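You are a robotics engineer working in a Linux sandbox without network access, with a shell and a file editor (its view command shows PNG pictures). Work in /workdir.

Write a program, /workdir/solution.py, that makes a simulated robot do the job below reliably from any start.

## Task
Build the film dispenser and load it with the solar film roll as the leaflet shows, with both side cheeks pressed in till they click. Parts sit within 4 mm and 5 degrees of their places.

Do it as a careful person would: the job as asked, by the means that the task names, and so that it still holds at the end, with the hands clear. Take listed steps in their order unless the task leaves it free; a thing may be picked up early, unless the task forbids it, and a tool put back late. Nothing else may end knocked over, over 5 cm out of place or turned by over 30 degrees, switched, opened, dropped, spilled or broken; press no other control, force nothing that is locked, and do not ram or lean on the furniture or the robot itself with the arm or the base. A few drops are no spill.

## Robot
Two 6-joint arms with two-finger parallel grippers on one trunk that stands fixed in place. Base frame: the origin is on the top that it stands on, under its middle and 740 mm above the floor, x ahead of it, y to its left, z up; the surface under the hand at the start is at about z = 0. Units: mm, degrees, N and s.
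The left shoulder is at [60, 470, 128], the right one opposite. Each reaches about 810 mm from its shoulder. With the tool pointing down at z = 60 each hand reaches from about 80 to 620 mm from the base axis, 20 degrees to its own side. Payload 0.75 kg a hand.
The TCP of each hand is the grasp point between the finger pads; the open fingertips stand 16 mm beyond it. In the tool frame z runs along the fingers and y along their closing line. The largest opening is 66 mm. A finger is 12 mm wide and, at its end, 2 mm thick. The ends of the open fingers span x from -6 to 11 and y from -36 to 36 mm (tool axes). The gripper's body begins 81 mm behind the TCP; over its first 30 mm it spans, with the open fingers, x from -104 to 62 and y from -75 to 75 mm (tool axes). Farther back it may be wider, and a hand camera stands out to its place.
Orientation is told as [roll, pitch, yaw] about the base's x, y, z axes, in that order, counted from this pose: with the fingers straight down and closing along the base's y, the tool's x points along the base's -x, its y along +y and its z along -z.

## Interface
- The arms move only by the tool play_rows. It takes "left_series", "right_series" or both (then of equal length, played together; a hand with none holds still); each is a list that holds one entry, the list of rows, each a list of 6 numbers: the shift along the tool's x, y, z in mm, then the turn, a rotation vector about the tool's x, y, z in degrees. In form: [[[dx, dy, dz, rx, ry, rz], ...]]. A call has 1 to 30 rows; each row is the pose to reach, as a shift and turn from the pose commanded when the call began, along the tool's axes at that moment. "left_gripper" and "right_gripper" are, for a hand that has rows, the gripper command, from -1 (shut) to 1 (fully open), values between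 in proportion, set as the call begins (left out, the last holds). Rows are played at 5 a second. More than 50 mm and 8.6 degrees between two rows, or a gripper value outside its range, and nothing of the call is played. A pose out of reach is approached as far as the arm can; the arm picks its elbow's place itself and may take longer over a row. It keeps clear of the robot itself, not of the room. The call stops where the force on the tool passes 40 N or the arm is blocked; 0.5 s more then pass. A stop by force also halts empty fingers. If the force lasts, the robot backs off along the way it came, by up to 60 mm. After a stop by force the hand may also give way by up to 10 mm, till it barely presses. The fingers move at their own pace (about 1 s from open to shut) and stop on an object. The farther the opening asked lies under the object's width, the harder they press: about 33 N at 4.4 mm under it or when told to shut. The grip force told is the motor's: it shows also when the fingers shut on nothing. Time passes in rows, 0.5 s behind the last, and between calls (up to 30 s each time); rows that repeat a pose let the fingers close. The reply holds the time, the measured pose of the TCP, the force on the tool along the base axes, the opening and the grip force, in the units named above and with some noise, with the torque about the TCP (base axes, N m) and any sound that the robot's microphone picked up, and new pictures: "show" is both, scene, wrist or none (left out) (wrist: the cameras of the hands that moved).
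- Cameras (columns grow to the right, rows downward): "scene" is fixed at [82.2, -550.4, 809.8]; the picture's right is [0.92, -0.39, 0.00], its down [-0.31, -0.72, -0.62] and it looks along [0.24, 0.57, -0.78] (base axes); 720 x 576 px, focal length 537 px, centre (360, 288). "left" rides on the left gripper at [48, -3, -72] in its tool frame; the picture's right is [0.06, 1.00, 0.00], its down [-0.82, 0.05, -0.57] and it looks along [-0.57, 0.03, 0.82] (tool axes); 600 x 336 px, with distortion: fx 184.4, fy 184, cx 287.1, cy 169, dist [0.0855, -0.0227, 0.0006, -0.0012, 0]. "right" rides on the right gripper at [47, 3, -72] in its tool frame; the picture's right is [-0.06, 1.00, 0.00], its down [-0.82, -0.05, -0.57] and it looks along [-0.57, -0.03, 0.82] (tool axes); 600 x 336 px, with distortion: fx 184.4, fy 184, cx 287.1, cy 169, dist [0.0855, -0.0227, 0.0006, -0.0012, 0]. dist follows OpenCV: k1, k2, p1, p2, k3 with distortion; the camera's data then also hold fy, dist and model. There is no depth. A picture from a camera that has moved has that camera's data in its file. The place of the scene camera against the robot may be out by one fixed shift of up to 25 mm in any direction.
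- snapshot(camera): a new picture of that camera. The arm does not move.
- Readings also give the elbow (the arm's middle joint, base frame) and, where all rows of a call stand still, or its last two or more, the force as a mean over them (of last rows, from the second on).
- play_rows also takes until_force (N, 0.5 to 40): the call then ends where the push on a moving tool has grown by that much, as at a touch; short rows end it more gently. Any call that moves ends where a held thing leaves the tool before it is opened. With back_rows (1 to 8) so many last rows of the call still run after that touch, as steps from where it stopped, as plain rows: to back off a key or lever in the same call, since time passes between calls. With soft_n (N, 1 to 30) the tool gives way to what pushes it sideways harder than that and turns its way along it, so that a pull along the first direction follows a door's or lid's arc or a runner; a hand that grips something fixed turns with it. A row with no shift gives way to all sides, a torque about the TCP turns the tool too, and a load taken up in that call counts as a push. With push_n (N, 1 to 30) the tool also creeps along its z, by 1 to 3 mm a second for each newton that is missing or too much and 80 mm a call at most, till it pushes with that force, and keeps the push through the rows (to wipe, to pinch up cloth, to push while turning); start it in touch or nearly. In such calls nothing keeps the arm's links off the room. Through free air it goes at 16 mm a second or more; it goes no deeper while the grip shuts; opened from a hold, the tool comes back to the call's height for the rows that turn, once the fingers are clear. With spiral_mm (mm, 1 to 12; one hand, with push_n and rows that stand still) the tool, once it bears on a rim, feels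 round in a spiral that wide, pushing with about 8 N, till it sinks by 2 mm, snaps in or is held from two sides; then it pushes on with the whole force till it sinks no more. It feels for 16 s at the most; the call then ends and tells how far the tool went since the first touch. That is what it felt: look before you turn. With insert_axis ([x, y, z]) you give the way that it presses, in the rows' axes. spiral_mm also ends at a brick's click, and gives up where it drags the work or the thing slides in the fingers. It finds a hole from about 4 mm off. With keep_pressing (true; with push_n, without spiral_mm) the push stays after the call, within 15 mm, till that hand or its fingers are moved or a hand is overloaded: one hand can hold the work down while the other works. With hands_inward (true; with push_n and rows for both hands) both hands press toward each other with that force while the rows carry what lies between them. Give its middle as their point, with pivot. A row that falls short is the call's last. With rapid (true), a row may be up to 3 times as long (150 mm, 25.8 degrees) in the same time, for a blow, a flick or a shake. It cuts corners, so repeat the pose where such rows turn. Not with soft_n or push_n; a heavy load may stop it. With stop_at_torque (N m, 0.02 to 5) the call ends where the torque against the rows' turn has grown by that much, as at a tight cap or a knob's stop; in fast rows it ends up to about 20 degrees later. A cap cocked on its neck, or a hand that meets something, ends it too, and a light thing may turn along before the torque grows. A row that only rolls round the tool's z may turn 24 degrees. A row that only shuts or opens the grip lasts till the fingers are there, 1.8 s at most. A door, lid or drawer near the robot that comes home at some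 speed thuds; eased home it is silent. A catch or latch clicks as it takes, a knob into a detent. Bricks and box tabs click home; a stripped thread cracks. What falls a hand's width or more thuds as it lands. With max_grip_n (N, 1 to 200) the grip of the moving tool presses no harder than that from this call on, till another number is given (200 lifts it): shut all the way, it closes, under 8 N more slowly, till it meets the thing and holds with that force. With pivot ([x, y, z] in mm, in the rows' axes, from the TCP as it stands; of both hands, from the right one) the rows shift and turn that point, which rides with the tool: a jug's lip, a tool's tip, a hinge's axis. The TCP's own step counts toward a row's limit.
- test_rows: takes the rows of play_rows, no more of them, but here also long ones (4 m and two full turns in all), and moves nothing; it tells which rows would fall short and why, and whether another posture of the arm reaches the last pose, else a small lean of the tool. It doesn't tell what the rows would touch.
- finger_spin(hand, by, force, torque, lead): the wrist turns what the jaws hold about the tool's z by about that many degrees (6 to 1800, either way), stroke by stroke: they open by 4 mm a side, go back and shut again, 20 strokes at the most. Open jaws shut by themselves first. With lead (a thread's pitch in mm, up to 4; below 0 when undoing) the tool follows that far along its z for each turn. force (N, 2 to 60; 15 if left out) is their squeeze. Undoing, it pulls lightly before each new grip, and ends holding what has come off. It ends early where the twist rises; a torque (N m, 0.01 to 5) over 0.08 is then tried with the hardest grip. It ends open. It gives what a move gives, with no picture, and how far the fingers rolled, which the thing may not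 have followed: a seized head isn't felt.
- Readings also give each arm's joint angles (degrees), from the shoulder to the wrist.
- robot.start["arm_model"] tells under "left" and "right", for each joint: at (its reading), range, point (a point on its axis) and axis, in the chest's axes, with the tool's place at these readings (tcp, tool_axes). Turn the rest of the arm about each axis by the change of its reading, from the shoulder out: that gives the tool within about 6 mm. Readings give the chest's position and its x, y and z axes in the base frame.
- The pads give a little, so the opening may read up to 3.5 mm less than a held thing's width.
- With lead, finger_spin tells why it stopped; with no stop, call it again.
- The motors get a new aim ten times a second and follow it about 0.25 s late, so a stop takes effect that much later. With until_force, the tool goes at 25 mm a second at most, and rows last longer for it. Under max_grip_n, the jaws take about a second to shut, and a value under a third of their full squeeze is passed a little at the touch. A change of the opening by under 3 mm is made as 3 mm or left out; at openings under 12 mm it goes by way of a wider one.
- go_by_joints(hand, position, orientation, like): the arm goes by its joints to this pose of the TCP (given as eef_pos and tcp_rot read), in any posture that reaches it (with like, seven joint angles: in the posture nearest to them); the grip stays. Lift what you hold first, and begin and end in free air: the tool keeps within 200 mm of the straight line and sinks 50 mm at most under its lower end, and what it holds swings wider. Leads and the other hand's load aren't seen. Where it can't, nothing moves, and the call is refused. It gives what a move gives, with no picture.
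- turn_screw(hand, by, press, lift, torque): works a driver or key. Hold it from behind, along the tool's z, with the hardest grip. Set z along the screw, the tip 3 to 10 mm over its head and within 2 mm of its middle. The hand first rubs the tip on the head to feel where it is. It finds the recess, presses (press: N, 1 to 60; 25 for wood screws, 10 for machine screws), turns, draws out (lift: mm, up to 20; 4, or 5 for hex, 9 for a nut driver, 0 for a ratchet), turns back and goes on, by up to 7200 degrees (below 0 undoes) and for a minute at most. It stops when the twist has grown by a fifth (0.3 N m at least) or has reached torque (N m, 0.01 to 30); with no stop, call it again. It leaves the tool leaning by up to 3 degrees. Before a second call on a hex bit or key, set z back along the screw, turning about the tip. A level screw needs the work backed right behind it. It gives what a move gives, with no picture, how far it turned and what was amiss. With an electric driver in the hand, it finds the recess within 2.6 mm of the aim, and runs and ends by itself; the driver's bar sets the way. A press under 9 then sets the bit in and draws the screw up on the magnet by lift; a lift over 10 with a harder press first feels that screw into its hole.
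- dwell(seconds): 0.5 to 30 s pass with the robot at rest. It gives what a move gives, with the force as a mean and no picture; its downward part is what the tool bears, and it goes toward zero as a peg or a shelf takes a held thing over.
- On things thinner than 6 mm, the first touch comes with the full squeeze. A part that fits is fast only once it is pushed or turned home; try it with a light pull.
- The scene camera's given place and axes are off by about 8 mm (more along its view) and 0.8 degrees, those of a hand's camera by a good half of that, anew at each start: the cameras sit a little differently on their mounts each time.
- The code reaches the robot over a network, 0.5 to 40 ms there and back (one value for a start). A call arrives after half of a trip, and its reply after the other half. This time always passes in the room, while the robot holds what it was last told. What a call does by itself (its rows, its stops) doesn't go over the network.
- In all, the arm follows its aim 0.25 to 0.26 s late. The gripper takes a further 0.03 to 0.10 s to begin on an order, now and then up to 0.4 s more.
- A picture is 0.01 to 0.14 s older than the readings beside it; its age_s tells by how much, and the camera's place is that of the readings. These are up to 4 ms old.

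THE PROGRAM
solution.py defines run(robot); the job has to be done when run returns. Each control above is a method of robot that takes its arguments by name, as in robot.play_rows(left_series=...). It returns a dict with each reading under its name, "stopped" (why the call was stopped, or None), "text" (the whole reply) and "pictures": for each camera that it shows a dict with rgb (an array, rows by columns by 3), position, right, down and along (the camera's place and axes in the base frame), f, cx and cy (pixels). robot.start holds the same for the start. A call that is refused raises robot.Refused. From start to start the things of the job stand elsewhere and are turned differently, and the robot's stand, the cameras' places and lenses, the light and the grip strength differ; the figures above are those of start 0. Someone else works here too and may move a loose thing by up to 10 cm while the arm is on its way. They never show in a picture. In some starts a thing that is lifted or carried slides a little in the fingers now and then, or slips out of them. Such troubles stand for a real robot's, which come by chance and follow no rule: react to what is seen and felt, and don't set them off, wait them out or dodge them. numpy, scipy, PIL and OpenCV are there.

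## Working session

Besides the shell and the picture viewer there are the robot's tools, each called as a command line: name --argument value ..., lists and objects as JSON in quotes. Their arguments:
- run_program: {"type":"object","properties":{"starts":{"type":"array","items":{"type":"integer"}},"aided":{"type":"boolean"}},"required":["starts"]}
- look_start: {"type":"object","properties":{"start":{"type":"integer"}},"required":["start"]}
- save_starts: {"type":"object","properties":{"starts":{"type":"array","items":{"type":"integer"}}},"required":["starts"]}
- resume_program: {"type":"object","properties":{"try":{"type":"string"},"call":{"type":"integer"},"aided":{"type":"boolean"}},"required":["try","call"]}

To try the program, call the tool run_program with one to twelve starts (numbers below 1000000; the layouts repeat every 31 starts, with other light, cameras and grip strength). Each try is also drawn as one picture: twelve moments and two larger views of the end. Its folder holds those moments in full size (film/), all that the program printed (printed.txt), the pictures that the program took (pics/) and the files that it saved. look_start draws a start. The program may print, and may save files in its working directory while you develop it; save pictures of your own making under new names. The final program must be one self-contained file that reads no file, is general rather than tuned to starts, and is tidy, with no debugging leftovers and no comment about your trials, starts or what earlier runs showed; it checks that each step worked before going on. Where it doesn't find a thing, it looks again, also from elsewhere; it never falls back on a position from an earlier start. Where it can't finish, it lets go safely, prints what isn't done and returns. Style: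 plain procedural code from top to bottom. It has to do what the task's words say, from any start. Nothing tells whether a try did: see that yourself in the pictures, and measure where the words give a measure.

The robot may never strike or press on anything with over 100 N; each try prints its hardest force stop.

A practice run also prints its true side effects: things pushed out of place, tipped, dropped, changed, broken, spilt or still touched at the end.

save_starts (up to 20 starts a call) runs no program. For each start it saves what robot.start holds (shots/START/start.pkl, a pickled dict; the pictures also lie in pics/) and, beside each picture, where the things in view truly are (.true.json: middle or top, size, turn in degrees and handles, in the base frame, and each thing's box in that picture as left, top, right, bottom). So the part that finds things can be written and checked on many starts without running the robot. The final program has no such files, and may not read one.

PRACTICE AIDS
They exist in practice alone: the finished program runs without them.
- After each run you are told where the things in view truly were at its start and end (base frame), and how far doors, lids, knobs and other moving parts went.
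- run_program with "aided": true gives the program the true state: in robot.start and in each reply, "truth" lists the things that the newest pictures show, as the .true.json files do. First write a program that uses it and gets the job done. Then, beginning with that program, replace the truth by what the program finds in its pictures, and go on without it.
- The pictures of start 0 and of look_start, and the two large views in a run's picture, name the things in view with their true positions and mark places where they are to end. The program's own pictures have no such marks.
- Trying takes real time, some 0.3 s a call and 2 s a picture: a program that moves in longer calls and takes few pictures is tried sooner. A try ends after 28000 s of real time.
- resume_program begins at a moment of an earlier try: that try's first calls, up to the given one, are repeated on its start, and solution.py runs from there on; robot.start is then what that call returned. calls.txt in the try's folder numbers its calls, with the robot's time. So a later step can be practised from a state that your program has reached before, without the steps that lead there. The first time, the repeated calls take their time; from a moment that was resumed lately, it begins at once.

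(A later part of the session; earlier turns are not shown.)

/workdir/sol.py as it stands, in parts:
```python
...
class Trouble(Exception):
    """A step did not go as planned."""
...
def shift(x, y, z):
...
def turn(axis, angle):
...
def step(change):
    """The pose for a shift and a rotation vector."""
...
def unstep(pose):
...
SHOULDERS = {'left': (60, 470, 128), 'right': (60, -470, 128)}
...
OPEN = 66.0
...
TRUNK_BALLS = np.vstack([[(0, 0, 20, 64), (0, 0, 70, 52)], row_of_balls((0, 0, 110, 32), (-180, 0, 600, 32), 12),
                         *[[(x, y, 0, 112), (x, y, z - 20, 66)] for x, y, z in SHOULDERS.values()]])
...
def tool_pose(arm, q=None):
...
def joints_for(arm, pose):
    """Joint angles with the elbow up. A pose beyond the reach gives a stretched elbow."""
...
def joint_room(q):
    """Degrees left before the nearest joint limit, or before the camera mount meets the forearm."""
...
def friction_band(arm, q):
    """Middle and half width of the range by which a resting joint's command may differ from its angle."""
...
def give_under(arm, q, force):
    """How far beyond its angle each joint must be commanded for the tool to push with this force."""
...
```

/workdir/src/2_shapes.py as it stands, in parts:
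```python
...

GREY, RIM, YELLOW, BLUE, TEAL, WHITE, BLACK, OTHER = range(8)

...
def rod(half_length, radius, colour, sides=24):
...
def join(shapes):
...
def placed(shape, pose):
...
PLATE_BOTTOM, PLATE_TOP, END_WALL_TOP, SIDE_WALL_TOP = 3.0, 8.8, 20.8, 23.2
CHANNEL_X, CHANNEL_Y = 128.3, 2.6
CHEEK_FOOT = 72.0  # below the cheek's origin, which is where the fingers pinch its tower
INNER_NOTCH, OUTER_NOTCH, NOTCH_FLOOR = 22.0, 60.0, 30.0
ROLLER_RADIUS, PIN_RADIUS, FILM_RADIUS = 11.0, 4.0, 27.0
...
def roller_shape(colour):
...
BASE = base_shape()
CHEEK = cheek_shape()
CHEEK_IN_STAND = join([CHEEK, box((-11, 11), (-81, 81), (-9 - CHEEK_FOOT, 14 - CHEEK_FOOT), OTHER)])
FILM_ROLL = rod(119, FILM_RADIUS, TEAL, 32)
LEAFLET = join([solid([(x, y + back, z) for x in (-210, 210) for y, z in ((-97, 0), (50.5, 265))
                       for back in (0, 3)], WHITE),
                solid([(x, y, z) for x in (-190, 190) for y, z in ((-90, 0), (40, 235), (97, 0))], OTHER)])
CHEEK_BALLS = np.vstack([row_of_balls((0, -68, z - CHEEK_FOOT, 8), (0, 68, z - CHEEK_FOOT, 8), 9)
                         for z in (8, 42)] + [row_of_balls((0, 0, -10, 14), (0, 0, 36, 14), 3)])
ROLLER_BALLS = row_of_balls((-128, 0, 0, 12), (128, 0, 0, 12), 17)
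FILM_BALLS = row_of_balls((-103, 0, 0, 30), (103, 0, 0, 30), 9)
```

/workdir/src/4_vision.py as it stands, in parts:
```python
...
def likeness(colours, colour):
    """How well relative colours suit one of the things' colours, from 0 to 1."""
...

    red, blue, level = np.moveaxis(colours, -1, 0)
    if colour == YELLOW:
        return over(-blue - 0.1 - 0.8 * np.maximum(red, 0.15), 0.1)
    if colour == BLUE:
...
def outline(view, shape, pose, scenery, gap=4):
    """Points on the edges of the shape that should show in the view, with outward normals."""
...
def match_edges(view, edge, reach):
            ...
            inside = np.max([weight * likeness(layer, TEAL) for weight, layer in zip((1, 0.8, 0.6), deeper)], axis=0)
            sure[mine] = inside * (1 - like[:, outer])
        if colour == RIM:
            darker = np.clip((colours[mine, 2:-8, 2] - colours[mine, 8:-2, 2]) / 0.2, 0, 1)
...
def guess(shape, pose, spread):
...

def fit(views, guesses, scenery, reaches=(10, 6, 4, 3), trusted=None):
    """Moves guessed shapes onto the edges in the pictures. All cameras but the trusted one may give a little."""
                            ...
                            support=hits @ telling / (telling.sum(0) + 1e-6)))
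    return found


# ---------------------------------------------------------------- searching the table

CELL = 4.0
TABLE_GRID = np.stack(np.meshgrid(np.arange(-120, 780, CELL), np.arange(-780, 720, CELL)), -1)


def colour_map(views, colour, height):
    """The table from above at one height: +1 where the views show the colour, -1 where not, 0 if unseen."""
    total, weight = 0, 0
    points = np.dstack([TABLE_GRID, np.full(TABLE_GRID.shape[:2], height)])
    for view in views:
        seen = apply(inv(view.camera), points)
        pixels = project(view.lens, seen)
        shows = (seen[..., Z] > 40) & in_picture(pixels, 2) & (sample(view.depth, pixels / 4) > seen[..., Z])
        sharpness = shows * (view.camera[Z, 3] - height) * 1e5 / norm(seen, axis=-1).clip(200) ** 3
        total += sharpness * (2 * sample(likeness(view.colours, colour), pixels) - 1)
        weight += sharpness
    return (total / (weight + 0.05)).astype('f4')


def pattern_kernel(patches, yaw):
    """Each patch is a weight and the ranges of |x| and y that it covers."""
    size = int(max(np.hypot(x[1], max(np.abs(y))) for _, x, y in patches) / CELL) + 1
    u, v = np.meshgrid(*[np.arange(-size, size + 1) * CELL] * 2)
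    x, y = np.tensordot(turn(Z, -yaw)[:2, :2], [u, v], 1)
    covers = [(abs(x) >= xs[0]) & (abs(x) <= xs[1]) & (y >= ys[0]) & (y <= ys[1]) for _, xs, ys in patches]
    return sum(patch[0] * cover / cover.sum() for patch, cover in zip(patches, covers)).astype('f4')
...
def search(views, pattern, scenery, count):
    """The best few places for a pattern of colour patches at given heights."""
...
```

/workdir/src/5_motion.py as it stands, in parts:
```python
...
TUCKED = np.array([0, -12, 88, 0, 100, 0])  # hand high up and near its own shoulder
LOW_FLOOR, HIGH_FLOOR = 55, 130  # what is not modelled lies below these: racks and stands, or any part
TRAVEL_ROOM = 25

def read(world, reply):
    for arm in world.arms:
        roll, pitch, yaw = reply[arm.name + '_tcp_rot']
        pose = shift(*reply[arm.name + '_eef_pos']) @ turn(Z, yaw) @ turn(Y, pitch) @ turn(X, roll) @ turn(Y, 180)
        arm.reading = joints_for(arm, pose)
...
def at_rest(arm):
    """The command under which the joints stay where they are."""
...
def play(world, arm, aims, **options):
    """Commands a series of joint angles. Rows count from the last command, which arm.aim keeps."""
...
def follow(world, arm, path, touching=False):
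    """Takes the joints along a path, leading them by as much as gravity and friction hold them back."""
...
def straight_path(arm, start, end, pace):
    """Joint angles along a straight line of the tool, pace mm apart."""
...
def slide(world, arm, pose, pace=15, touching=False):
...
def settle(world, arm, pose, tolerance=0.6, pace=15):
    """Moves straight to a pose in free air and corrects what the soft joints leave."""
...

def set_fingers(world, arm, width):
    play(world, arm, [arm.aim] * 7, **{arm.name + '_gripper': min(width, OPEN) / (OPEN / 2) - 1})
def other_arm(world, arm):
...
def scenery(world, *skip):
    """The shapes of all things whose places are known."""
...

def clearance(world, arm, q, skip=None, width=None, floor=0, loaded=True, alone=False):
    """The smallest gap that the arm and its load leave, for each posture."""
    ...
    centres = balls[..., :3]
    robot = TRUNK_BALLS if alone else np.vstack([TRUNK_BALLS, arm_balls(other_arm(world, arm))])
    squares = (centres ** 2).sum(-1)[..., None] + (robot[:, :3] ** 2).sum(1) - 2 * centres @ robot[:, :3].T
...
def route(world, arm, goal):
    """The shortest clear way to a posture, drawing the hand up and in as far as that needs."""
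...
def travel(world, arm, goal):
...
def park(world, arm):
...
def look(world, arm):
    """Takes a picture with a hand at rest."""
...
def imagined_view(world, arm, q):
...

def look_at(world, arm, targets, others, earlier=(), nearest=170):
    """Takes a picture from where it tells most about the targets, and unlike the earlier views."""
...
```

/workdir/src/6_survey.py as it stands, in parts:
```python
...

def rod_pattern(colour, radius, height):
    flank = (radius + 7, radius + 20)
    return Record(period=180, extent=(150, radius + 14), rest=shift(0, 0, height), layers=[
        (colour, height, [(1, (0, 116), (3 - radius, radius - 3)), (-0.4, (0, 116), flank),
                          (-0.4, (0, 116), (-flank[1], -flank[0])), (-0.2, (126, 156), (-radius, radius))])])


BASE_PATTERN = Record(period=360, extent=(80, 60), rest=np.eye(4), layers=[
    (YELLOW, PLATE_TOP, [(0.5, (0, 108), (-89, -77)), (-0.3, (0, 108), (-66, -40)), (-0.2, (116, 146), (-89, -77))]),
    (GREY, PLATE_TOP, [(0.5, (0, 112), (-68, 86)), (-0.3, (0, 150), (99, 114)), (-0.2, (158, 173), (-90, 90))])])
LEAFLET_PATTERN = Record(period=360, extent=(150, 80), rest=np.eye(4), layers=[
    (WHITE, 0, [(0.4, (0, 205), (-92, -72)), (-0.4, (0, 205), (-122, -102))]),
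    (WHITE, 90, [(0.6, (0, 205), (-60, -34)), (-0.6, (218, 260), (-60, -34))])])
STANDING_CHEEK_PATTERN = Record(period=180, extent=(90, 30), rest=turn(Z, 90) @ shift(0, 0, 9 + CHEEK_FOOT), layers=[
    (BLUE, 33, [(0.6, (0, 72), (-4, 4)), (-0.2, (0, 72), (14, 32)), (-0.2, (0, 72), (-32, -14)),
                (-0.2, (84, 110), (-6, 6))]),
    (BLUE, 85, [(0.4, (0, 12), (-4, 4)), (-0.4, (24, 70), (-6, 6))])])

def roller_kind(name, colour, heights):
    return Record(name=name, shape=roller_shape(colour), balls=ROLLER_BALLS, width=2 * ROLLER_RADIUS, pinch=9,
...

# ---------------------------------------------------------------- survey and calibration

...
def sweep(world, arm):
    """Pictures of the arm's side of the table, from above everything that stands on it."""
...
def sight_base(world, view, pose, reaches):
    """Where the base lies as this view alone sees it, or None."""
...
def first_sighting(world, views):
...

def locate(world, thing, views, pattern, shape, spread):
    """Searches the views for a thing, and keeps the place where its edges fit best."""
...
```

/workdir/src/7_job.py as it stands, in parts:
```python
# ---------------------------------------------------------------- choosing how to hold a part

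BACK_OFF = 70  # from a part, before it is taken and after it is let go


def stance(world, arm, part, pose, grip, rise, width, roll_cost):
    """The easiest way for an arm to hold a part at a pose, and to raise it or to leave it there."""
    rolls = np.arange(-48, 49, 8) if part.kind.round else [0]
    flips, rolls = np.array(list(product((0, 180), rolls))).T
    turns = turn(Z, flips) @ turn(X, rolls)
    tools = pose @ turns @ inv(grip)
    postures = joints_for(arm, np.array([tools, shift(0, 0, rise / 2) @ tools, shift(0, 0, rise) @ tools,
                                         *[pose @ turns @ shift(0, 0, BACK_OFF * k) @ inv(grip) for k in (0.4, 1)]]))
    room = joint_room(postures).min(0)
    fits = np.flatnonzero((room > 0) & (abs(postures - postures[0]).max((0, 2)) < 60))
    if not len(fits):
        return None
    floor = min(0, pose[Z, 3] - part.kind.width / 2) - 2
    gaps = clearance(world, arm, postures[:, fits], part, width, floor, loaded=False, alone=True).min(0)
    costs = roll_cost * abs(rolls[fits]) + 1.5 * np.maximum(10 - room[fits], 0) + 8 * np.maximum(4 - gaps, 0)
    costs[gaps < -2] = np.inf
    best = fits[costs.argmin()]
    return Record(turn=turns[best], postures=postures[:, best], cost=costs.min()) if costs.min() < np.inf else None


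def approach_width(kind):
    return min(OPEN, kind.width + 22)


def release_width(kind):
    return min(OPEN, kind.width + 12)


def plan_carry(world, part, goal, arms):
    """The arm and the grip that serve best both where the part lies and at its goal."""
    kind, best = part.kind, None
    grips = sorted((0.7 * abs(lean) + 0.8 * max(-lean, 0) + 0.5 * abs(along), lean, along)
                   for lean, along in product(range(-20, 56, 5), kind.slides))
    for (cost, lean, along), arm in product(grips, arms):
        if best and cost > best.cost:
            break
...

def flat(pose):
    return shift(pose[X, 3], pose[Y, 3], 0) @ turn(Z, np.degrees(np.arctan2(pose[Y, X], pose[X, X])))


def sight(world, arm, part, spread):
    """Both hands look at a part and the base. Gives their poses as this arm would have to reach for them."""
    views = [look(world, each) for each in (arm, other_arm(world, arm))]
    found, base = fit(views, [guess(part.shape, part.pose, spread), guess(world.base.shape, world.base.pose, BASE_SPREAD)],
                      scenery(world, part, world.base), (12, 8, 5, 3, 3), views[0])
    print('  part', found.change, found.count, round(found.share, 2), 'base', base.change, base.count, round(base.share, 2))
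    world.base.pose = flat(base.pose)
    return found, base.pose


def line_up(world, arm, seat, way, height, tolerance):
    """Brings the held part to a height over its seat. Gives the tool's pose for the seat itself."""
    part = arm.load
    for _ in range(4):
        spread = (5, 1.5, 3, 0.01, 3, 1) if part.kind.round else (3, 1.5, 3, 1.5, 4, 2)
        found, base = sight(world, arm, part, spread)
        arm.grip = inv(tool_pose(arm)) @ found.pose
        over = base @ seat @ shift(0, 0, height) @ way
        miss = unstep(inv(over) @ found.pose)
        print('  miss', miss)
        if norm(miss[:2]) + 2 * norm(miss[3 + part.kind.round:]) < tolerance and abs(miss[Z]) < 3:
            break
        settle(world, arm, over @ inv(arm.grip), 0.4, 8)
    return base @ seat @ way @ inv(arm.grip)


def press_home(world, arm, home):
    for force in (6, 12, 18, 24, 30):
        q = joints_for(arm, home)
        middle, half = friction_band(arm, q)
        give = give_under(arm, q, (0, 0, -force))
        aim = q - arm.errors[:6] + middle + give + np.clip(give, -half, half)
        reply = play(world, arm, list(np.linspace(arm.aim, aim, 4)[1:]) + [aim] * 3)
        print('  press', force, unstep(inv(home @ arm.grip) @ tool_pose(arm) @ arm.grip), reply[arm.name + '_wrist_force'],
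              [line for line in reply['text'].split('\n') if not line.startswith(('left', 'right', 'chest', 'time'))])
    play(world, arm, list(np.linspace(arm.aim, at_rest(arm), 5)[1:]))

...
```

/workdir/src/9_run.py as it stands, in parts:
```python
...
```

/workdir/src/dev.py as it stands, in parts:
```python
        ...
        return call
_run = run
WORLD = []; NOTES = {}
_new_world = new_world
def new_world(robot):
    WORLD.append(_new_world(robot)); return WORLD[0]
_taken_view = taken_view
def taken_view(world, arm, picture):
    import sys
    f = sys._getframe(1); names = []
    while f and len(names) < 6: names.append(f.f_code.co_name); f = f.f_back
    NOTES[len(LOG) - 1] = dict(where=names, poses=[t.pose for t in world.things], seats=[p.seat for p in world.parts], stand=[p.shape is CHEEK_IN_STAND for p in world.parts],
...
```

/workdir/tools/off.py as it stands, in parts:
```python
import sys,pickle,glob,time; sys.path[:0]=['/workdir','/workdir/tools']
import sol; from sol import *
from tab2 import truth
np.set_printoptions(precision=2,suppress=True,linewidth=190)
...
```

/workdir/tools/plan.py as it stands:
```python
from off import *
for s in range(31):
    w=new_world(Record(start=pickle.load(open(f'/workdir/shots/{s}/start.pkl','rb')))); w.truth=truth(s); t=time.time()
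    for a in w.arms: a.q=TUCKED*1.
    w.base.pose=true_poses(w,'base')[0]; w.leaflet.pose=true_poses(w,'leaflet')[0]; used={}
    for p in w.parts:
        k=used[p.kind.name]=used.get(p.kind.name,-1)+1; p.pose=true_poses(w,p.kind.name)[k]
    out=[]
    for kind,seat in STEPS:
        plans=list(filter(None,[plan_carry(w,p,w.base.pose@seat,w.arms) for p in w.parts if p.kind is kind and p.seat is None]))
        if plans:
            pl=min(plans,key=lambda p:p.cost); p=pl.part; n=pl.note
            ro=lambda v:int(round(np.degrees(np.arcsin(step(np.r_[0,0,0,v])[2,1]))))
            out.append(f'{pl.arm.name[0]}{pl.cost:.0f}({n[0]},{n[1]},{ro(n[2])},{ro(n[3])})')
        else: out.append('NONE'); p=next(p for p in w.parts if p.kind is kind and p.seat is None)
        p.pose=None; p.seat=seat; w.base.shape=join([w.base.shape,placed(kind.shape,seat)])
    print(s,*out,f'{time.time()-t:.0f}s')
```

View /workdir/view/c.png

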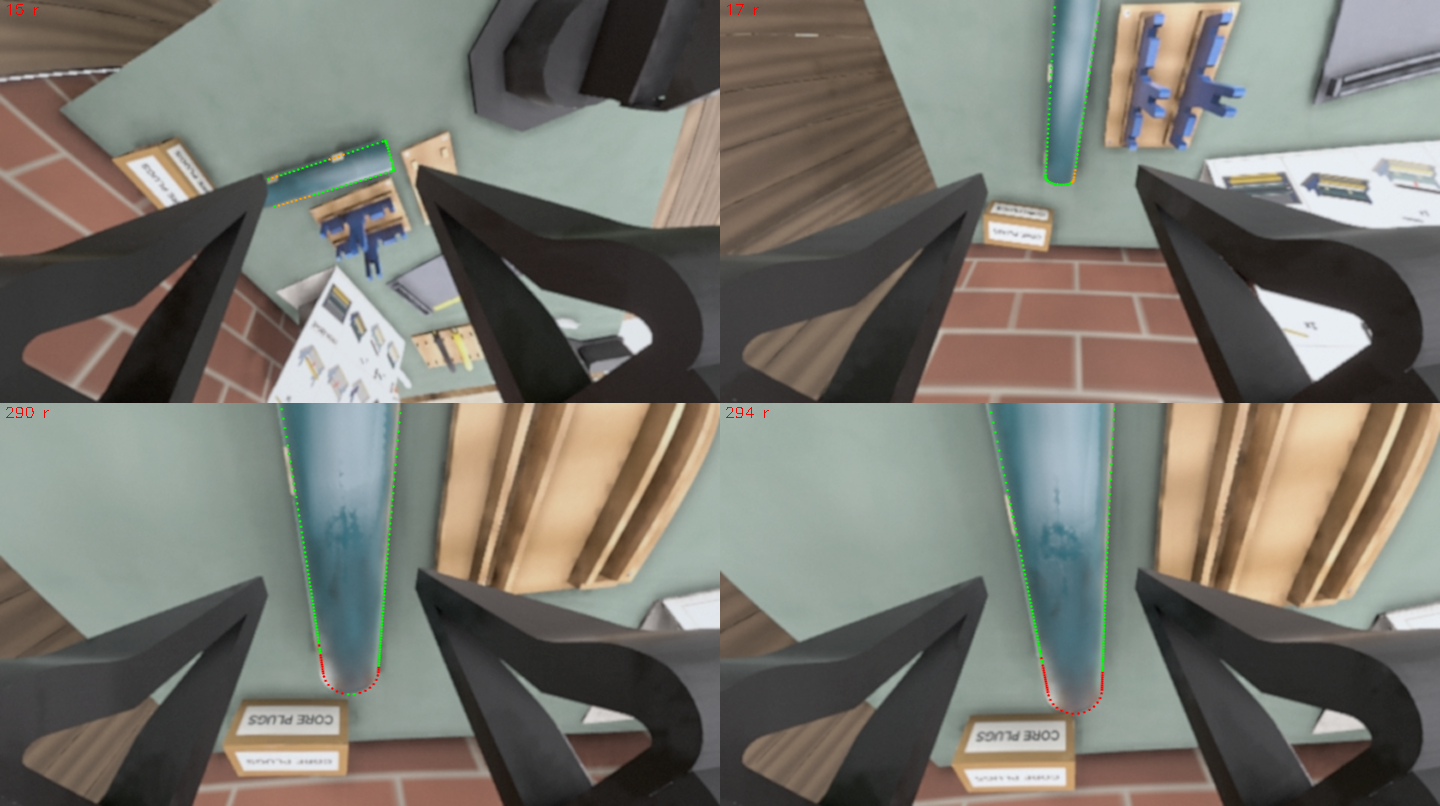

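```bash
cd /workdir; python3 - <<'E'
def edit(p,*pairs):
    s=open(p).read()
    for a,b in pairs:
        assert s.count(a)==1,(p,a,s.count(a))
        s=s.replace(a,b)
    open(p,'w').write(s)
edit('src/2_shapes.py',("GREY, RIM, YELLOW, BLUE, TEAL, WHITE, BLACK, OTHER = range(8)","GREY, RIM, YELLOW, BLUE, TEAL, WHITE, BLACK, TABLE, OTHER = range(9)"),
 ("FILM_ROLL = rod(119, FILM_RADIUS, TEAL, 32)","FILM_ROLL = rod(119, FILM_RADIUS - 0.5, TEAL, 32)"))
edit('src/4_vision.py',("""    if colour == YELLOW:
        return over(-blue""","""    if colour == TABLE:
        return over(0.06 - np.hypot(red, blue), 0.02)
    if colour == YELLOW:
        return over(-blue"""),
("""            sure[mine] = inside * (1 - like[:, outer])
""","""            table = likeness(colours[mine], TABLE)
            sure[mine] = np.maximum(inside * (1 - like[:, outer]), 0.5 * (1 - table[:, inner]) * table[:, outer])
"""),
("""    return found


# ---------------------------------------------------------------- searching the table""","""    return found


def borne_out(found):
    \"\"\"Do the pictures show enough of the fitted edges, and of those that fix each direction?\"\"\"
    return found.count >= 30 and found.share > 0.5 and found.support.min() > 0.25


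def merit(found):
    return found.count * found.share ** 2 * (0.2 + found.support.min())


def firm_fit(world, views, guesses, scenery):
    \"\"\"Like fit, trusting the first view. What is not where it was guessed is tried for nearby.\"\"\"
    found = fit(views, guesses, scenery, trusted=views[0])
    if all(map(borne_out, found)):
        return found
    guesses = list(guesses)
    for k, item in enumerate(guesses):
        if not borne_out(found[k]):
            others = scenery + [placed(other.shape, other.pose) for other in guesses if other is not item]
            wide = 3 * np.array(item.spread)
            tries = [fit(views, [guess(item.shape, item.pose @ step(offset), wide)], others, trusted=views[0])[0]
                     for offset in world.random.normal(0, 1, (14, 6)) * wide * np.linspace(0, 2, 14)[:, None]]
            guesses[k] = guess(item.shape, max(tries, key=merit).pose, item.spread)
    return fit(views, guesses, scenery, trusted=views[0])


# ---------------------------------------------------------------- searching the table"""),
("reaches=(10, 6, 4, 3), trusted=None","reaches=(12, 8, 5, 3, 3), trusted=None"))
s=open('src/5_motion.py').read()
s=s[:s.index("def look_at(")]+'''def doubt(view, target, others):
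    """The variance, in square mm, that the view would leave of the places of the target's ends."""
    slopes = outline(view, target.shape, target.pose, others, 8).slopes
    slopes = np.c_[slopes, np.ones(len(slopes))] / np.hypot(1, 0.7 * norm(slopes[:, :3], axis=1))[:, None]
    covariance = inv(slopes.T @ slopes + np.diag(np.r_[target.spread, 1] ** -2.0))
    return np.diag(covariance) @ (2, 1, 1, 1, 2, 2, 0)


def look_at(world, arm, targets, others, earlier=(), nearest=210):
    """Takes a picture from where it tells most about the targets, and unlike the earlier views."""
    azimuth, tilt, roll, distance, raised = world.random.uniform(
        (0, 0, 0, nearest, 0), (360, 65, 360, nearest + 170, 26), (9000, 5)).T
    middle = np.mean([target.pose[:3, 3] for target in targets[:2]], axis=0)
    cameras = (shift(*middle) @ turn(Z, azimuth) @ turn(Y, 180 - tilt) @ turn(Z, roll) @ shift(0, 0, -distance)
               @ turn(X, -raised))
    postures = joints_for(arm, cameras @ inv(step(arm.errors[6:]) @ arm.mount))
    postures = postures[joint_room(postures) > 4][:600]
    postures = postures[clearance(world, arm, postures, floor=world.floor) > TRAVEL_ROOM + 5][:45]
    shapes = [placed(target.shape, target.pose) for target in targets]
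    costs = []
    for q in postures:
        view = imagined_view(world, arm, q)
        novelty = min([norm(view.reading - seen.reading) for seen in earlier if seen.arm is arm] + [120])
        left_open = sum(doubt(view, target, others + shapes[k + 1:]) for k, target in enumerate(targets))
        costs.append(6 * np.log(left_open) - 0.1 * novelty + 0.01 * norm(q - arm.q))
    for q in postures[np.argsort(costs)[:8]]:
        path = route(world, arm, q)
        if path is not None:
            follow(world, arm, path)
            return look(world, arm)
    raise Trouble(f'the {arm.name} hand found no place to look from')
'''
open('src/5_motion.py','w').write(s)
edit('src/5_motion.py',(", loaded=True, alone=False)",", loaded=True)"),
("    robot = TRUNK_BALLS if alone else np.vstack(","    robot = np.vstack("),
("""        read(world, reply)
        arm.aim = batch[-1]
""","""        read(world, reply)
        arm.aim = batch[-1]
        world.heard += ''.join(line for line in reply['text'].splitlines() if line.startswith('heard'))
"""),
("""def set_fingers(""","""def approach(world, arm, pose):
    \"\"\"Moves straight to a pose in short stretches, and gives up where something is in the way.\"\"\"
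    start = tool_pose(arm)
    change = unstep(inv(start) @ pose)
    for part in np.linspace(0, 1, 2 + int(norm(change[:3]) / 22))[1:]:
        slide(world, arm, start @ step(part * change), 6, touching=True)
        if norm(unstep(inv(start @ step(part * change)) @ tool_pose(arm))[:3]) > 6:
            raise Trouble(f'something is in the way of the {arm.name} hand')


def set_fingers("""))
s=open('src/6_survey.py').read()
a=s.index("def rod_pattern"); b=s.index("BASE_PATTERN")
s=s[:a]+'''def rod_pattern(colour, radius, height):
    flank = (radius + 7, radius + 20)
    return Record(period=180, extent=(150, radius + 14), rest=shift(0, 0, height), layers=[
        (colour, height, [(1, (0, 116), (3 - radius, radius - 3)), (-0.4, (0, 116), flank),
                          (-0.4, (0, 116), (-flank[1], -flank[0])), (-0.2, (126, 156), (-radius, radius))])])


'''+s[b:]
a=s.index("def roller_kind"); b=s.index("# ---------------------------------------------------------------- survey and")
s=s[:a]+'''def way_to_lie(shape, pattern, spread):
    return Record(shape=shape, pattern=pattern, spread=spread)


def rod_kind(name, shape, radius, levels, **handling):
    lies = [way_to_lie(shape, rod_pattern(shape.colour[0], radius, level), (12, 8, 8, 0.01, 3, 3)) for level in levels]
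    return Record(name=name, shape=shape, lies=lies, width=2 * radius, round=True,
                  spread_at_rest=(5, 8, 2, 0.01, 0.7, 2), spread_in_hand=(5, 1.5, 3, 0.01, 3, 1), **handling)


def roller_kind(name, colour, gates):
    return rod_kind(name, roller_shape(colour), ROLLER_RADIUS, (15, 45, 72), balls=ROLLER_BALLS, pinch=9,
                    slides=(0, -20, 20, -40, 40), gates=gates)


# pinch: how far short of the part's origin the TCP stays; slides: how far off its middle it may be held;
# gates: the heights over its seat at which it is lined up
SIDE_CHEEK = Record(name='side cheek', shape=CHEEK, width=27, round=False, spread_at_rest=(8, 8, 2, 0.7, 0.7, 2),
                    lies=[way_to_lie(CHEEK_IN_STAND, STANDING_CHEEK_PATTERN, (8, 8, 3, 1, 2, 3))],
                    spread_in_hand=(3, 1.5, 3, 1.5, 3, 2), balls=CHEEK_BALLS, pinch=8, slides=(0,), gates=(45, 20))
CARRYING_ROLLER = roller_kind('carrying roller', WHITE, (108, 28))
GUIDE_ROLLER = roller_kind('guide roller', YELLOW, (55, 28))
BRAKE_ROLLER = roller_kind('brake roller', BLACK, (55, 29))
FILM = rod_kind('film roll', FILM_ROLL, FILM_RADIUS, (31, 75), balls=FILM_BALLS, pinch=2, slides=(0,),
                gates=(105, 91))
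DISPENSER = Record(name='base', lies=[way_to_lie(None, BASE_PATTERN, (8, 8, 2, 0.3, 0.3, 3))])
STAND_UP_LEAFLET = Record(name='leaflet', lies=[way_to_lie(LEAFLET, LEAFLET_PATTERN, (20, 20, 1, 0.3, 0.3, 5))])
BASE_SPREAD = (3, 3, 2, 0.3, 0.3, 0.8)

PIN_HEIGHT = PLATE_TOP + NOTCH_FLOOR + PIN_RADIUS
FILM_HEIGHT = PIN_HEIGHT + np.sqrt((FILM_RADIUS + ROLLER_RADIUS) ** 2 - INNER_NOTCH ** 2)
SPARE_NOTCHES = shift(0, CHANNEL_Y + OUTER_NOTCH, PIN_HEIGHT)
STEPS = [(SIDE_CHEEK, [shift(side * CHANNEL_X, CHANNEL_Y, PLATE_TOP + CHEEK_FOOT) for side in (-1, 1)]),
         (CARRYING_ROLLER, [shift(0, CHANNEL_Y + side * INNER_NOTCH, PIN_HEIGHT) for side in (-1, 1)]),
         (GUIDE_ROLLER, [shift(0, CHANNEL_Y - OUTER_NOTCH, PIN_HEIGHT)]),
         (FILM, [shift(0, CHANNEL_Y, FILM_HEIGHT)]),
         (BRAKE_ROLLER, [shift(0, CHANNEL_Y, FILM_HEIGHT + FILM_RADIUS + ROLLER_RADIUS)])]


def new_thing(kind, shape):
    """A thing has no pose while its place is unknown, and after it has become part of the base's shape."""
    return Record(kind=kind, shape=shape, pose=None, last_seen=None, seat=None)


def new_world(robot):
    arms = [Record(name=name, errors=np.zeros(12), load=None, claims=[], tint=None, finger_margin=5)
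            for name in SHOULDERS]
    base, leaflet = new_thing(DISPENSER, BASE), new_thing(STAND_UP_LEAFLET, LEAFLET)
    parts = [new_thing(kind, kind.shape) for kind, seats in STEPS for _ in seats]
    world = Record(robot=robot, arms=arms, base=base, leaflet=leaflet, parts=parts, things=[base, leaflet, *parts],
                   random=np.random.default_rng(0), floor=HIGH_FLOOR, heard='')
    read(world, robot.start)
    for arm in arms:
        arm.aim = at_rest(arm)
    return world


'''+s[b:]
a=s.index("def locate(")
s=s[:a]+'''def flat(pose):
    return shift(pose[X, 3], pose[Y, 3], 0) @ turn(Z, np.degrees(np.arctan2(pose[Y, X], pose[X, X])))


def locate(world, thing, views):
    """Searches the views for a thing in each way that it may lie, the likeliest first."""
    others = scenery(world, thing)
    for lie in thing.kind.lies:
        fits = [fit(views, [guess(lie.shape or thing.shape, place.pose, lie.spread)], others)[0]
                for place in search(views, lie.pattern, others, 2)]
        found = max(fits, key=merit, default=None)
        report('locate ' + thing.kind.name, found, True)
        if found and (thing is world.leaflet or borne_out(found) and found.share > 0.62):
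            thing.pose, thing.shape = flat(found.pose) if thing is world.base else found.pose, found.shape
            return True
    return False


def lose(thing):
    thing.last_seen, thing.pose = thing.pose, None


def find_again(world, thing):
    """Looks round the place where a thing was last seen, then over the whole table."""
    arms, views = [arm for arm in world.arms if not arm.load], []
    world.floor = HIGH_FLOOR
    if thing.last_seen is not None:
        arm = min(arms, key=lambda arm: norm(thing.last_seen[:3, 3] - SHOULDERS[arm.name]))
        area = guess(BASE, flat(thing.last_seen), BASE_SPREAD)
        while len(views) < 5 and not (len(views) > 1 and locate(world, thing, views)):
            views.append(look_at(world, arm, [area], scenery(world, thing), views, 260))
        park(world, arm)
    for arm in arms:
        if thing.pose is None:
            views += sweep(world, arm)
            park(world, arm)
            locate(world, thing, views)
    if thing.pose is None:
        thing.last_seen = None
        raise Trouble(f'the {thing.kind.name} was not found')
    world.floor = LOW_FLOOR


def survey(world):
    views, sightings = [], []
    park(world, world.arms[1])
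    for arm in world.arms:
        own = sweep(world, arm)
        park(world, arm)
        views += own
        sightings.append(first_sighting(world, own))
        calibrate(world, sightings, views)
    sightings = list(filter(None, [sight_base(world, view, world.base.pose, (14, 10, 6, 4, 3)) for view in views]))
    calibrate(world, sightings, views)
    locate(world, world.leaflet, views)
    for arm in world.arms:
        for _ in range(6):
            views.append(look_at(world, arm, [guess(BASE, world.base.pose, BASE_SPREAD)], scenery(world, world.base),
                                 [sighting.view for sighting in sightings], 230))
            sightings += filter(None, [sight_base(world, views[-1], world.base.pose, (12, 8, 6, 4, 3))])
            misses = calibrate(world, sightings, views)
        park(world, arm)
        arm.finger_margin = 1.5
    note('calibration', misses.round(1))
    for part in world.parts:
        locate(world, part, views)
    world.floor = LOW_FLOOR


'''
open('src/6_survey.py','w').write(s)

open('src/7_job.py','w').write('''# ---------------------------------------------------------------- choosing how to hold a part

BACK_OFF = 70  # from a part, before it is taken and after it is let go


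def stance(world, arm, part, pose, grip, rise, width, roll_cost):
    """The easiest way for an arm to hold a part at a pose, and to raise it or to leave it there."""
    rolls = np.arange(-48, 49, 6) if part.kind.round else [0]
    flips, rolls = np.array(list(product((0, 180), rolls))).T
    turns = turn(Z, flips) @ turn(X, rolls)
    tools = pose @ turns @ inv(grip)
    postures = joints_for(arm, np.array([tools, shift(0, 0, rise / 2) @ tools, shift(0, 0, rise) @ tools,
                                         *[pose @ turns @ shift(0, 0, BACK_OFF * k) @ inv(grip) for k in (0.4, 1)]]))
    room = joint_room(postures).min(0)
    fits = np.flatnonzero((room > 0) & (abs(postures - postures[0]).max((0, 2)) < 60))
    if not len(fits):
        return None
    floor = min(0, pose[Z, 3] - part.kind.width / 2) - 2
    gaps = clearance(world, arm, postures[:, fits], part, width, floor, loaded=False).min(0)
    costs = roll_cost * abs(rolls[fits]) + 1.5 * np.maximum(10 - room[fits], 0) + 8 * np.maximum(4 - gaps, 0)
    costs[gaps < -2] = np.inf
    best = fits[costs.argmin()]
    return Record(turn=turns[best], postures=postures[:, best], cost=costs.min()) if costs.min() < np.inf else None


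def approach_width(kind):
    return min(OPEN, kind.width + 20)


def release_width(kind):
    return min(OPEN, kind.width + 8)


def stance_at_seat(world, arm, part, seat, grip):
    return stance(world, arm, part, world.base.pose @ seat, grip, part.kind.gates[0], release_width(part.kind), 0.7)


def plan_carry(world, part, source, seat):
    """The arm and the grip that serve best both at the source and at the seat."""
    kind, best = part.kind, Record(cost=np.inf)
    grips = sorted((0.7 * abs(lean) + 0.8 * max(-lean, 0) + 0.5 * abs(along), lean, along)
                   for lean, along in product(range(-20, 56, 5), kind.slides))
    for (cost, lean, along), arm in product(grips, world.arms):
        if cost > best.cost:
            break
        grip = inv(shift(along, 0, 0) @ turn(Y, 180 - lean) @ shift(0, 0, -kind.pinch))
        take = stance(world, arm, part, source, grip, BACK_OFF, approach_width(kind), 2.0)
        leave = take and stance_at_seat(world, arm, part, seat, grip)
        if leave and cost + take.cost + leave.cost < best.cost:
            best = Record(arm=arm, part=part, seat=seat, grip=grip, take=take, cost=cost + take.cost + leave.cost)
            best.note = lean, along, take.turn, leave.turn  # DEV
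    return best


def choose_plan(world, kind, seat):
    """The best next carry for a seat. A roller may change hands by way of the spare notches."""
    parts = [part for part in world.parts if part.kind is kind and part.pose is not None]
    plans = [plan_carry(world, part, part.pose, seat) for part in parts]
    if kind.balls is ROLLER_BALLS and min(plan.cost for plan in plans) > 50:
        for part in parts:
            plans.append(plan_carry(world, part, part.pose, SPARE_NOTCHES))
            plans[-1].cost += 30 + plan_carry(world, part, world.base.pose @ SPARE_NOTCHES, seat).cost
    plan = min(plans, key=lambda plan: plan.cost)
    if plan.cost == np.inf:
        raise Trouble(f'no hand can bring the {kind.name} to its seat')
    return plan


# ---------------------------------------------------------------- taking a part

def holds(arm, kind):
    return abs(arm.width - kind.width + 2) < 4.5


def take(world, plan):
    arm, part, kind = plan.arm, plan.part, plan.part.kind
    travel(world, arm, plan.take.postures[-1])
    settle(world, arm, part.pose @ plan.take.turn @ shift(0, 0, BACK_OFF) @ inv(plan.grip), 2)
    found, = firm_fit(world, [look(world, arm)], [guess(part.shape, part.pose, kind.spread_at_rest)],
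                      scenery(world, part))
    report('above', found)
    if not borne_out(found) or norm(found.pose[:3, 3] - part.pose[:3, 3]) > 15:
        lose(part)
        raise Trouble(f'the {kind.name} is not where it was')
    part.pose = found.pose
    held = part.pose @ plan.take.turn
    set_fingers(world, arm, approach_width(kind))
    settle(world, arm, held @ shift(0, 0, 40) @ inv(plan.grip), 1.5)
    try:
        approach(world, arm, held @ inv(plan.grip))
        set_fingers(world, arm, 0)
        note('shut', arm.width, unstep(plan.grip @ inv(held) @ tool_pose(arm)))
        if not holds(arm, kind):
            raise Trouble(f'the fingers missed the {kind.name}')
    except Trouble:
        lose(part)
        raise
    offset = unstep(inv(plan.grip) @ inv(tool_pose(arm)) @ held) * (1, 0, 1, 0, 1, 0)
    arm.load, arm.grip, arm.source, part.shape = part, plan.grip @ step(offset), tool_pose(arm), kind.shape
    slide(world, arm, shift(0, 0, BACK_OFF) @ tool_pose(arm), 10)


# ---------------------------------------------------------------- putting a part into its seat

def sight(world, arm, part, spread):
    """Both hands look at a part and the base. Gives their poses as this arm would have to reach for them."""
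    views = [look(world, each) for each in (arm, other_arm(world, arm))]
    found, base = firm_fit(world, views, [guess(part.shape, part.pose, spread),
                                          guess(world.base.shape, world.base.pose, BASE_SPREAD)],
                           scenery(world, part, world.base))
    report('part', found)
    report('base', base)
    if not borne_out(base):
        lose(world.base)
        raise Trouble('the base is not where it was')
    world.base.pose = flat(base.pose)
    return found, base.pose


def line_up(world, arm, seat, way, height, tolerance):
    """Brings the held part to a height over its seat. Gives the tool's pose for the seat itself."""
    part = arm.load
    for _ in range(5):
        found, base = sight(world, arm, part, part.kind.spread_in_hand)
        if not borne_out(found):
            raise Trouble(f'the {part.kind.name} cannot be made out in the hand')
        arm.grip = inv(tool_pose(arm)) @ found.pose
        over = base @ seat @ shift(0, 0, height) @ way
        miss = unstep(inv(over) @ found.pose)
        note('miss', miss)
        if norm(miss[:2]) + 2 * norm(miss[3 + part.kind.round:]) < tolerance and abs(miss[Z]) < 3:
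            break
        settle(world, arm, over @ inv(arm.grip), 0.4, 8)
    return base @ seat @ way @ inv(arm.grip)


def press_home(world, arm, home):
    """Presses a cheek down, harder and harder, until it clicks."""
    q = joints_for(arm, home)
    middle, half = friction_band(arm, q)
    for force in (6, 12, 18, 24, 30, 35):
        if 'snap' not in world.heard:
            give = give_under(arm, q, (0, 0, -force))
            aim = q - arm.errors[:6] + middle + give + np.clip(give, -half, half)
            play(world, arm, [*np.linspace(arm.aim, aim, 4)[1:], aim, aim, aim])
            note('press', force, unstep(inv(home @ arm.grip) @ tool_pose(arm) @ arm.grip), world.heard)
    play(world, arm, list(np.linspace(arm.aim, at_rest(arm), 5)[1:]))
    if 'snap' not in world.heard:
        raise Trouble('the side cheek did not click')


def let_go(world, arm):
    part, arm.load = arm.load, None
    set_fingers(world, arm, release_width(part.kind))
    slide(world, arm, part.pose @ shift(0, 0, BACK_OFF) @ inv(arm.grip), 10)
    set_fingers(world, arm, OPEN)


def put_in(world, arm, seat):
    part, watcher, kind = arm.load, other_arm(world, arm), arm.load.kind
    leave = stance_at_seat(world, arm, part, seat, arm.grip)
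    if not leave:
        raise Trouble(f'the {arm.name} hand cannot bring the {kind.name} to its seat')
    arm.claims = list(leave.postures)
    targets = [guess(kind.shape, world.base.pose @ seat @ shift(0, 0, gate), kind.spread_in_hand) for gate in kind.gates]
    look_at(world, watcher, targets + [guess(world.base.shape, world.base.pose, BASE_SPREAD)],
            scenery(world, part, world.base))
    arm.claims = []
    travel(world, arm, leave.postures[2])
    home = line_up(world, arm, seat, leave.turn, kind.gates[0], 3.5)
    approach(world, arm, shift(0, 0, kind.gates[1]) @ home)
    home = line_up(world, arm, seat, leave.turn, kind.gates[1], 1.7)
    world.heard = ''
    approach(world, arm, shift(0, 0, -1) @ home)
    note('in', (tool_pose(arm) - home)[:3, 3], world.heard)
    if kind is SIDE_CHEEK:
        press_home(world, arm, home)
    let_go(world, arm)
    part.pose = world.base.pose @ seat


def check_seat(world, arm, part, seat):
    found, base = sight(world, arm, part, (4, 4, 4, 0.01 if part.kind.round else 2, 2, 2))
    miss = unstep(inv(base @ seat) @ found.pose)
    note('seated', miss)
    if not borne_out(found) or norm(miss[:3]) > 5 or norm(miss[3:]) > 3:
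        lose(part)
        raise Trouble(f'the {part.kind.name} does not sit in its seat')
    if seat is not SPARE_NOTCHES:
        part.pose, part.seat = None, seat
        world.base.shape = join([world.base.shape, placed(part.shape, seat)])


''')
open('src/9_run.py','w').write('''# ---------------------------------------------------------------- the job

ATTEMPTS = 7


def withdraw(world):
    """Takes both hands clear of the work, with whatever they still hold."""
    for arm in sorted(world.arms, key=lambda arm: tool_pose(arm)[Z, 3]):
        arm.claims = []
        if arm.load and not holds(arm, arm.load.kind):
            lose(arm.load)
            arm.load = None
        if not arm.load and arm.width < 32:
            set_fingers(world, arm, arm.width + 10)
        tool = tool_pose(arm)
        if tool[Z, 3] < 180:
            rise = shift(0, 0, 180 - tool[Z, 3]) @ tool if arm.load else tool @ shift(0, 0, -BACK_OFF)
            path = straight_path(arm, tool, rise, 10)
            follow(world, arm, path[:max(1, (joint_room(path) > -6).sum())])
        if not arm.load:
            set_fingers(world, arm, OPEN)
        park(world, arm)


def install(world, kind, seat):
    """Brings a part of the kind into the seat, beginning anew after each mishap."""
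    for _ in range(ATTEMPTS):
        try:
            withdraw(world)
            for thing in (world.base, *[part for part in world.parts if part.kind is kind]):
                if thing.pose is None and thing.seat is None:
                    find_again(world, thing)
            arm = next((arm for arm in world.arms if arm.load), None)
            if not arm:
                plan = choose_plan(world, kind, seat)
                note_plan(plan)
                arm = plan.arm
                take(world, plan)
            part = arm.load
            put_in(world, arm, plan.seat)
            check_seat(world, arm, part, plan.seat)
            if part.seat is not None:
                return
        except Trouble as trouble:
            print(f'While fitting the {kind.name}: {trouble}.')
    raise Trouble(f'the {kind.name} could not be fitted')


def run(robot):
    world = new_world(robot)
    survey(world)
    for kind, seats in STEPS:
        supply = [part.pose[:3, 3] for part in world.parts if part.kind is kind and part.pose is not None]
        shoulder = SHOULDERS['right' if supply and supply[0][Y] < 0 else 'left']
        for seat in sorted(seats, key=lambda seat: -norm((world.base.pose @ seat)[:3, 3] - shoulder)):
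            install(world, kind, seat)
    withdraw(world)
''')
edit('src/dev.py',("_run = run\n",'''_run = run
def fmt(x): return ' '.join(f'{v:.1f}' for v in np.ravel(x)) if isinstance(x, np.ndarray) else str(x)
def note(*a): print(f'  {len(LOG) - 1}', *map(fmt, a))
def report(tag, f, absolute=False):
    if f is None: return note(tag, None)
    note(tag, unstep(f.pose) if absolute else f.change, f'n{f.count} sh{f.share:.2f} sup{f.support.min():.2f} sd', f.spread[:3])
def note_plan(p):
    ro = lambda m: int(round(np.degrees(np.arcsin(m[2, 1]))))
    print(p.part.kind.name, p.arm.name, round(p.cost), 'lean/slide/rolls', p.note[0], p.note[1], ro(p.note[2]), ro(p.note[3]), 'SPARE' * (p.seat is SPARE_NOTCHES))
'''))
edit('tools/off.py',("import sol; from sol import *","import sol; from sol import *\nsol.note=sol.report=lambda *a:None"))
open('tools/plan.py','w').write('''from off import *
for s in (map(int,sys.argv[1:]) if sys.argv[1:] else range(31)):
    w=new_world(Record(start=pickle.load(open(f'/workdir/shots/{s}/start.pkl','rb')))); w.truth=truth(s); t=time.time()
    for a in w.arms: a.q=TUCKED*1.
    w.base.pose=true_poses(w,'base')[0]; w.leaflet.pose=true_poses(w,'leaflet')[0]; used={}
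    for p in w.parts:
        k=used[p.kind.name]=used.get(p.kind.name,-1)+1; p.pose=true_poses(w,p.kind.name)[k]
    out=[]
    for kind,seats in STEPS:
      sh=SHOULDERS['right' if kind is SIDE_CHEEK else 'left']
      for seat in sorted(seats,key=lambda seat:-norm((w.base.pose@seat)[:3,3]-sh)):
        for _ in range(3):
            try:
                pl=choose_plan(w,kind,seat); p=pl.part; n=pl.note
                ro=lambda m:int(round(np.degrees(np.arcsin(m[2,1]))))
                out.append(f'{pl.arm.name[0]}{pl.cost:.0f}'+(f'({n[0]},{n[1]},{ro(n[2])},{ro(n[3])})' if pl.cost>25 else '')+'>'*(pl.seat is SPARE_NOTCHES))
                if pl.seat is not SPARE_NOTCHES: break
                p.pose=w.base.pose@SPARE_NOTCHES
            except Trouble: out.append('NONE'); p=next(p for p in w.parts if p.kind is kind and p.seat is None); break
        p.pose=None; p.seat=seat; w.base.shape=join([w.base.shape,placed(kind.shape,seat)])
    print(s,*out,f'{time.time()-t:.0f}s')
''')
E
./build.sh; python3 tools/plan.py
```

```text
0 r0 r0 l16 l7 l0 r0 l12 1s
1 r18 r0 r18 l18 l10 r0 l21 1s
2 r14 r0 l20 l8 l64(0,0,0,0)> r34(0,0,-6,0) r0 l20 4s
3 r18 r0 l0 l0 l0 r0 l0 0s
4 r14 r0 l33(30,0,0,12) l27(20,0,0,18) l14 r0 l28(40,0,0,0) 2s
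5 r10 r0 r16 l21 l17 r0 l24 1s
6 r21 r0 r10 l21 l14 r1 l28(40,0,0,0) 1s
7 r0 r0 l32(10,0,0,-36) l24 l13 r0 l36(45,0,0,-6) 2s
8 r24 r0 r4 l4 l0 r4 l7 0s
9 r0 r0 r21 l17 r0 r0 l56(0,0,0,-30) 4s
10 r0 r0 l29(5,0,0,-36) l21 l10 r0 l41(40,0,0,-12) 2s
11 r0 r0 r18 l8 l0 r0 l19 1s
12 r7 r0 l12 l0 l0 r0 l4 0s
13 r0 r0 l11 l10 l10 r0 l14 1s
14 r14 r0 l0 l0 l3 r0 l4 0s
15 r0 r0 r14 l29(0,0,0,-42) r45(45,0,0,12) r0 r60(40,-40,0,0) 4s
16 r7 r0 l14 l14 l10 r4 l18 1s
17 r4 r0 l12 l2 l0 r0 l8 0s
18 r14 r0 l12 l0 l0 r0 l8 0s
19 r0 r0 l15 l4 l58(0,0,0,-18) r0 l8 3s
20 r3 r0 l34(30,0,0,18) l31(30,0,0,6) r0 r0 l28(40,0,0,0) 2s
21 r0 r0 l16 l4 l58(0,0,0,-18) r0 l8 3s
22 r0 r0 r14 l25(0,0,0,36) l17 r0 r60(40,-40,0,0) 5s
23 l28(40,0,0,0) r0 l0 l0 l0 l21 l0 0s
24 r7 r0 l45(30,0,0,30) l37(35,0,0,18) l40(45,0,0,-12) r0 r14 3s
25 r21 r0 l7 l4 l0 r0 l7 0s
26 r14 r0 l16 l6 l66(0,0,0,0)> r36(0,0,0,0) r0 l12 5s
27 r14 r0 l20 l8 l64(0,0,0,0)> r34(0,0,-6,0) r0 l20 6s
28 r7 r0 l29(30,0,0,12) l21 l14 r0 l24 2s
29 r10 r0 l16 l11 r10 r0 l18 1s
30 r35(50,0,0,0) r0 l25(30,0,0,6) l18 l48(40,0,0,0) r14 l24 3s
```

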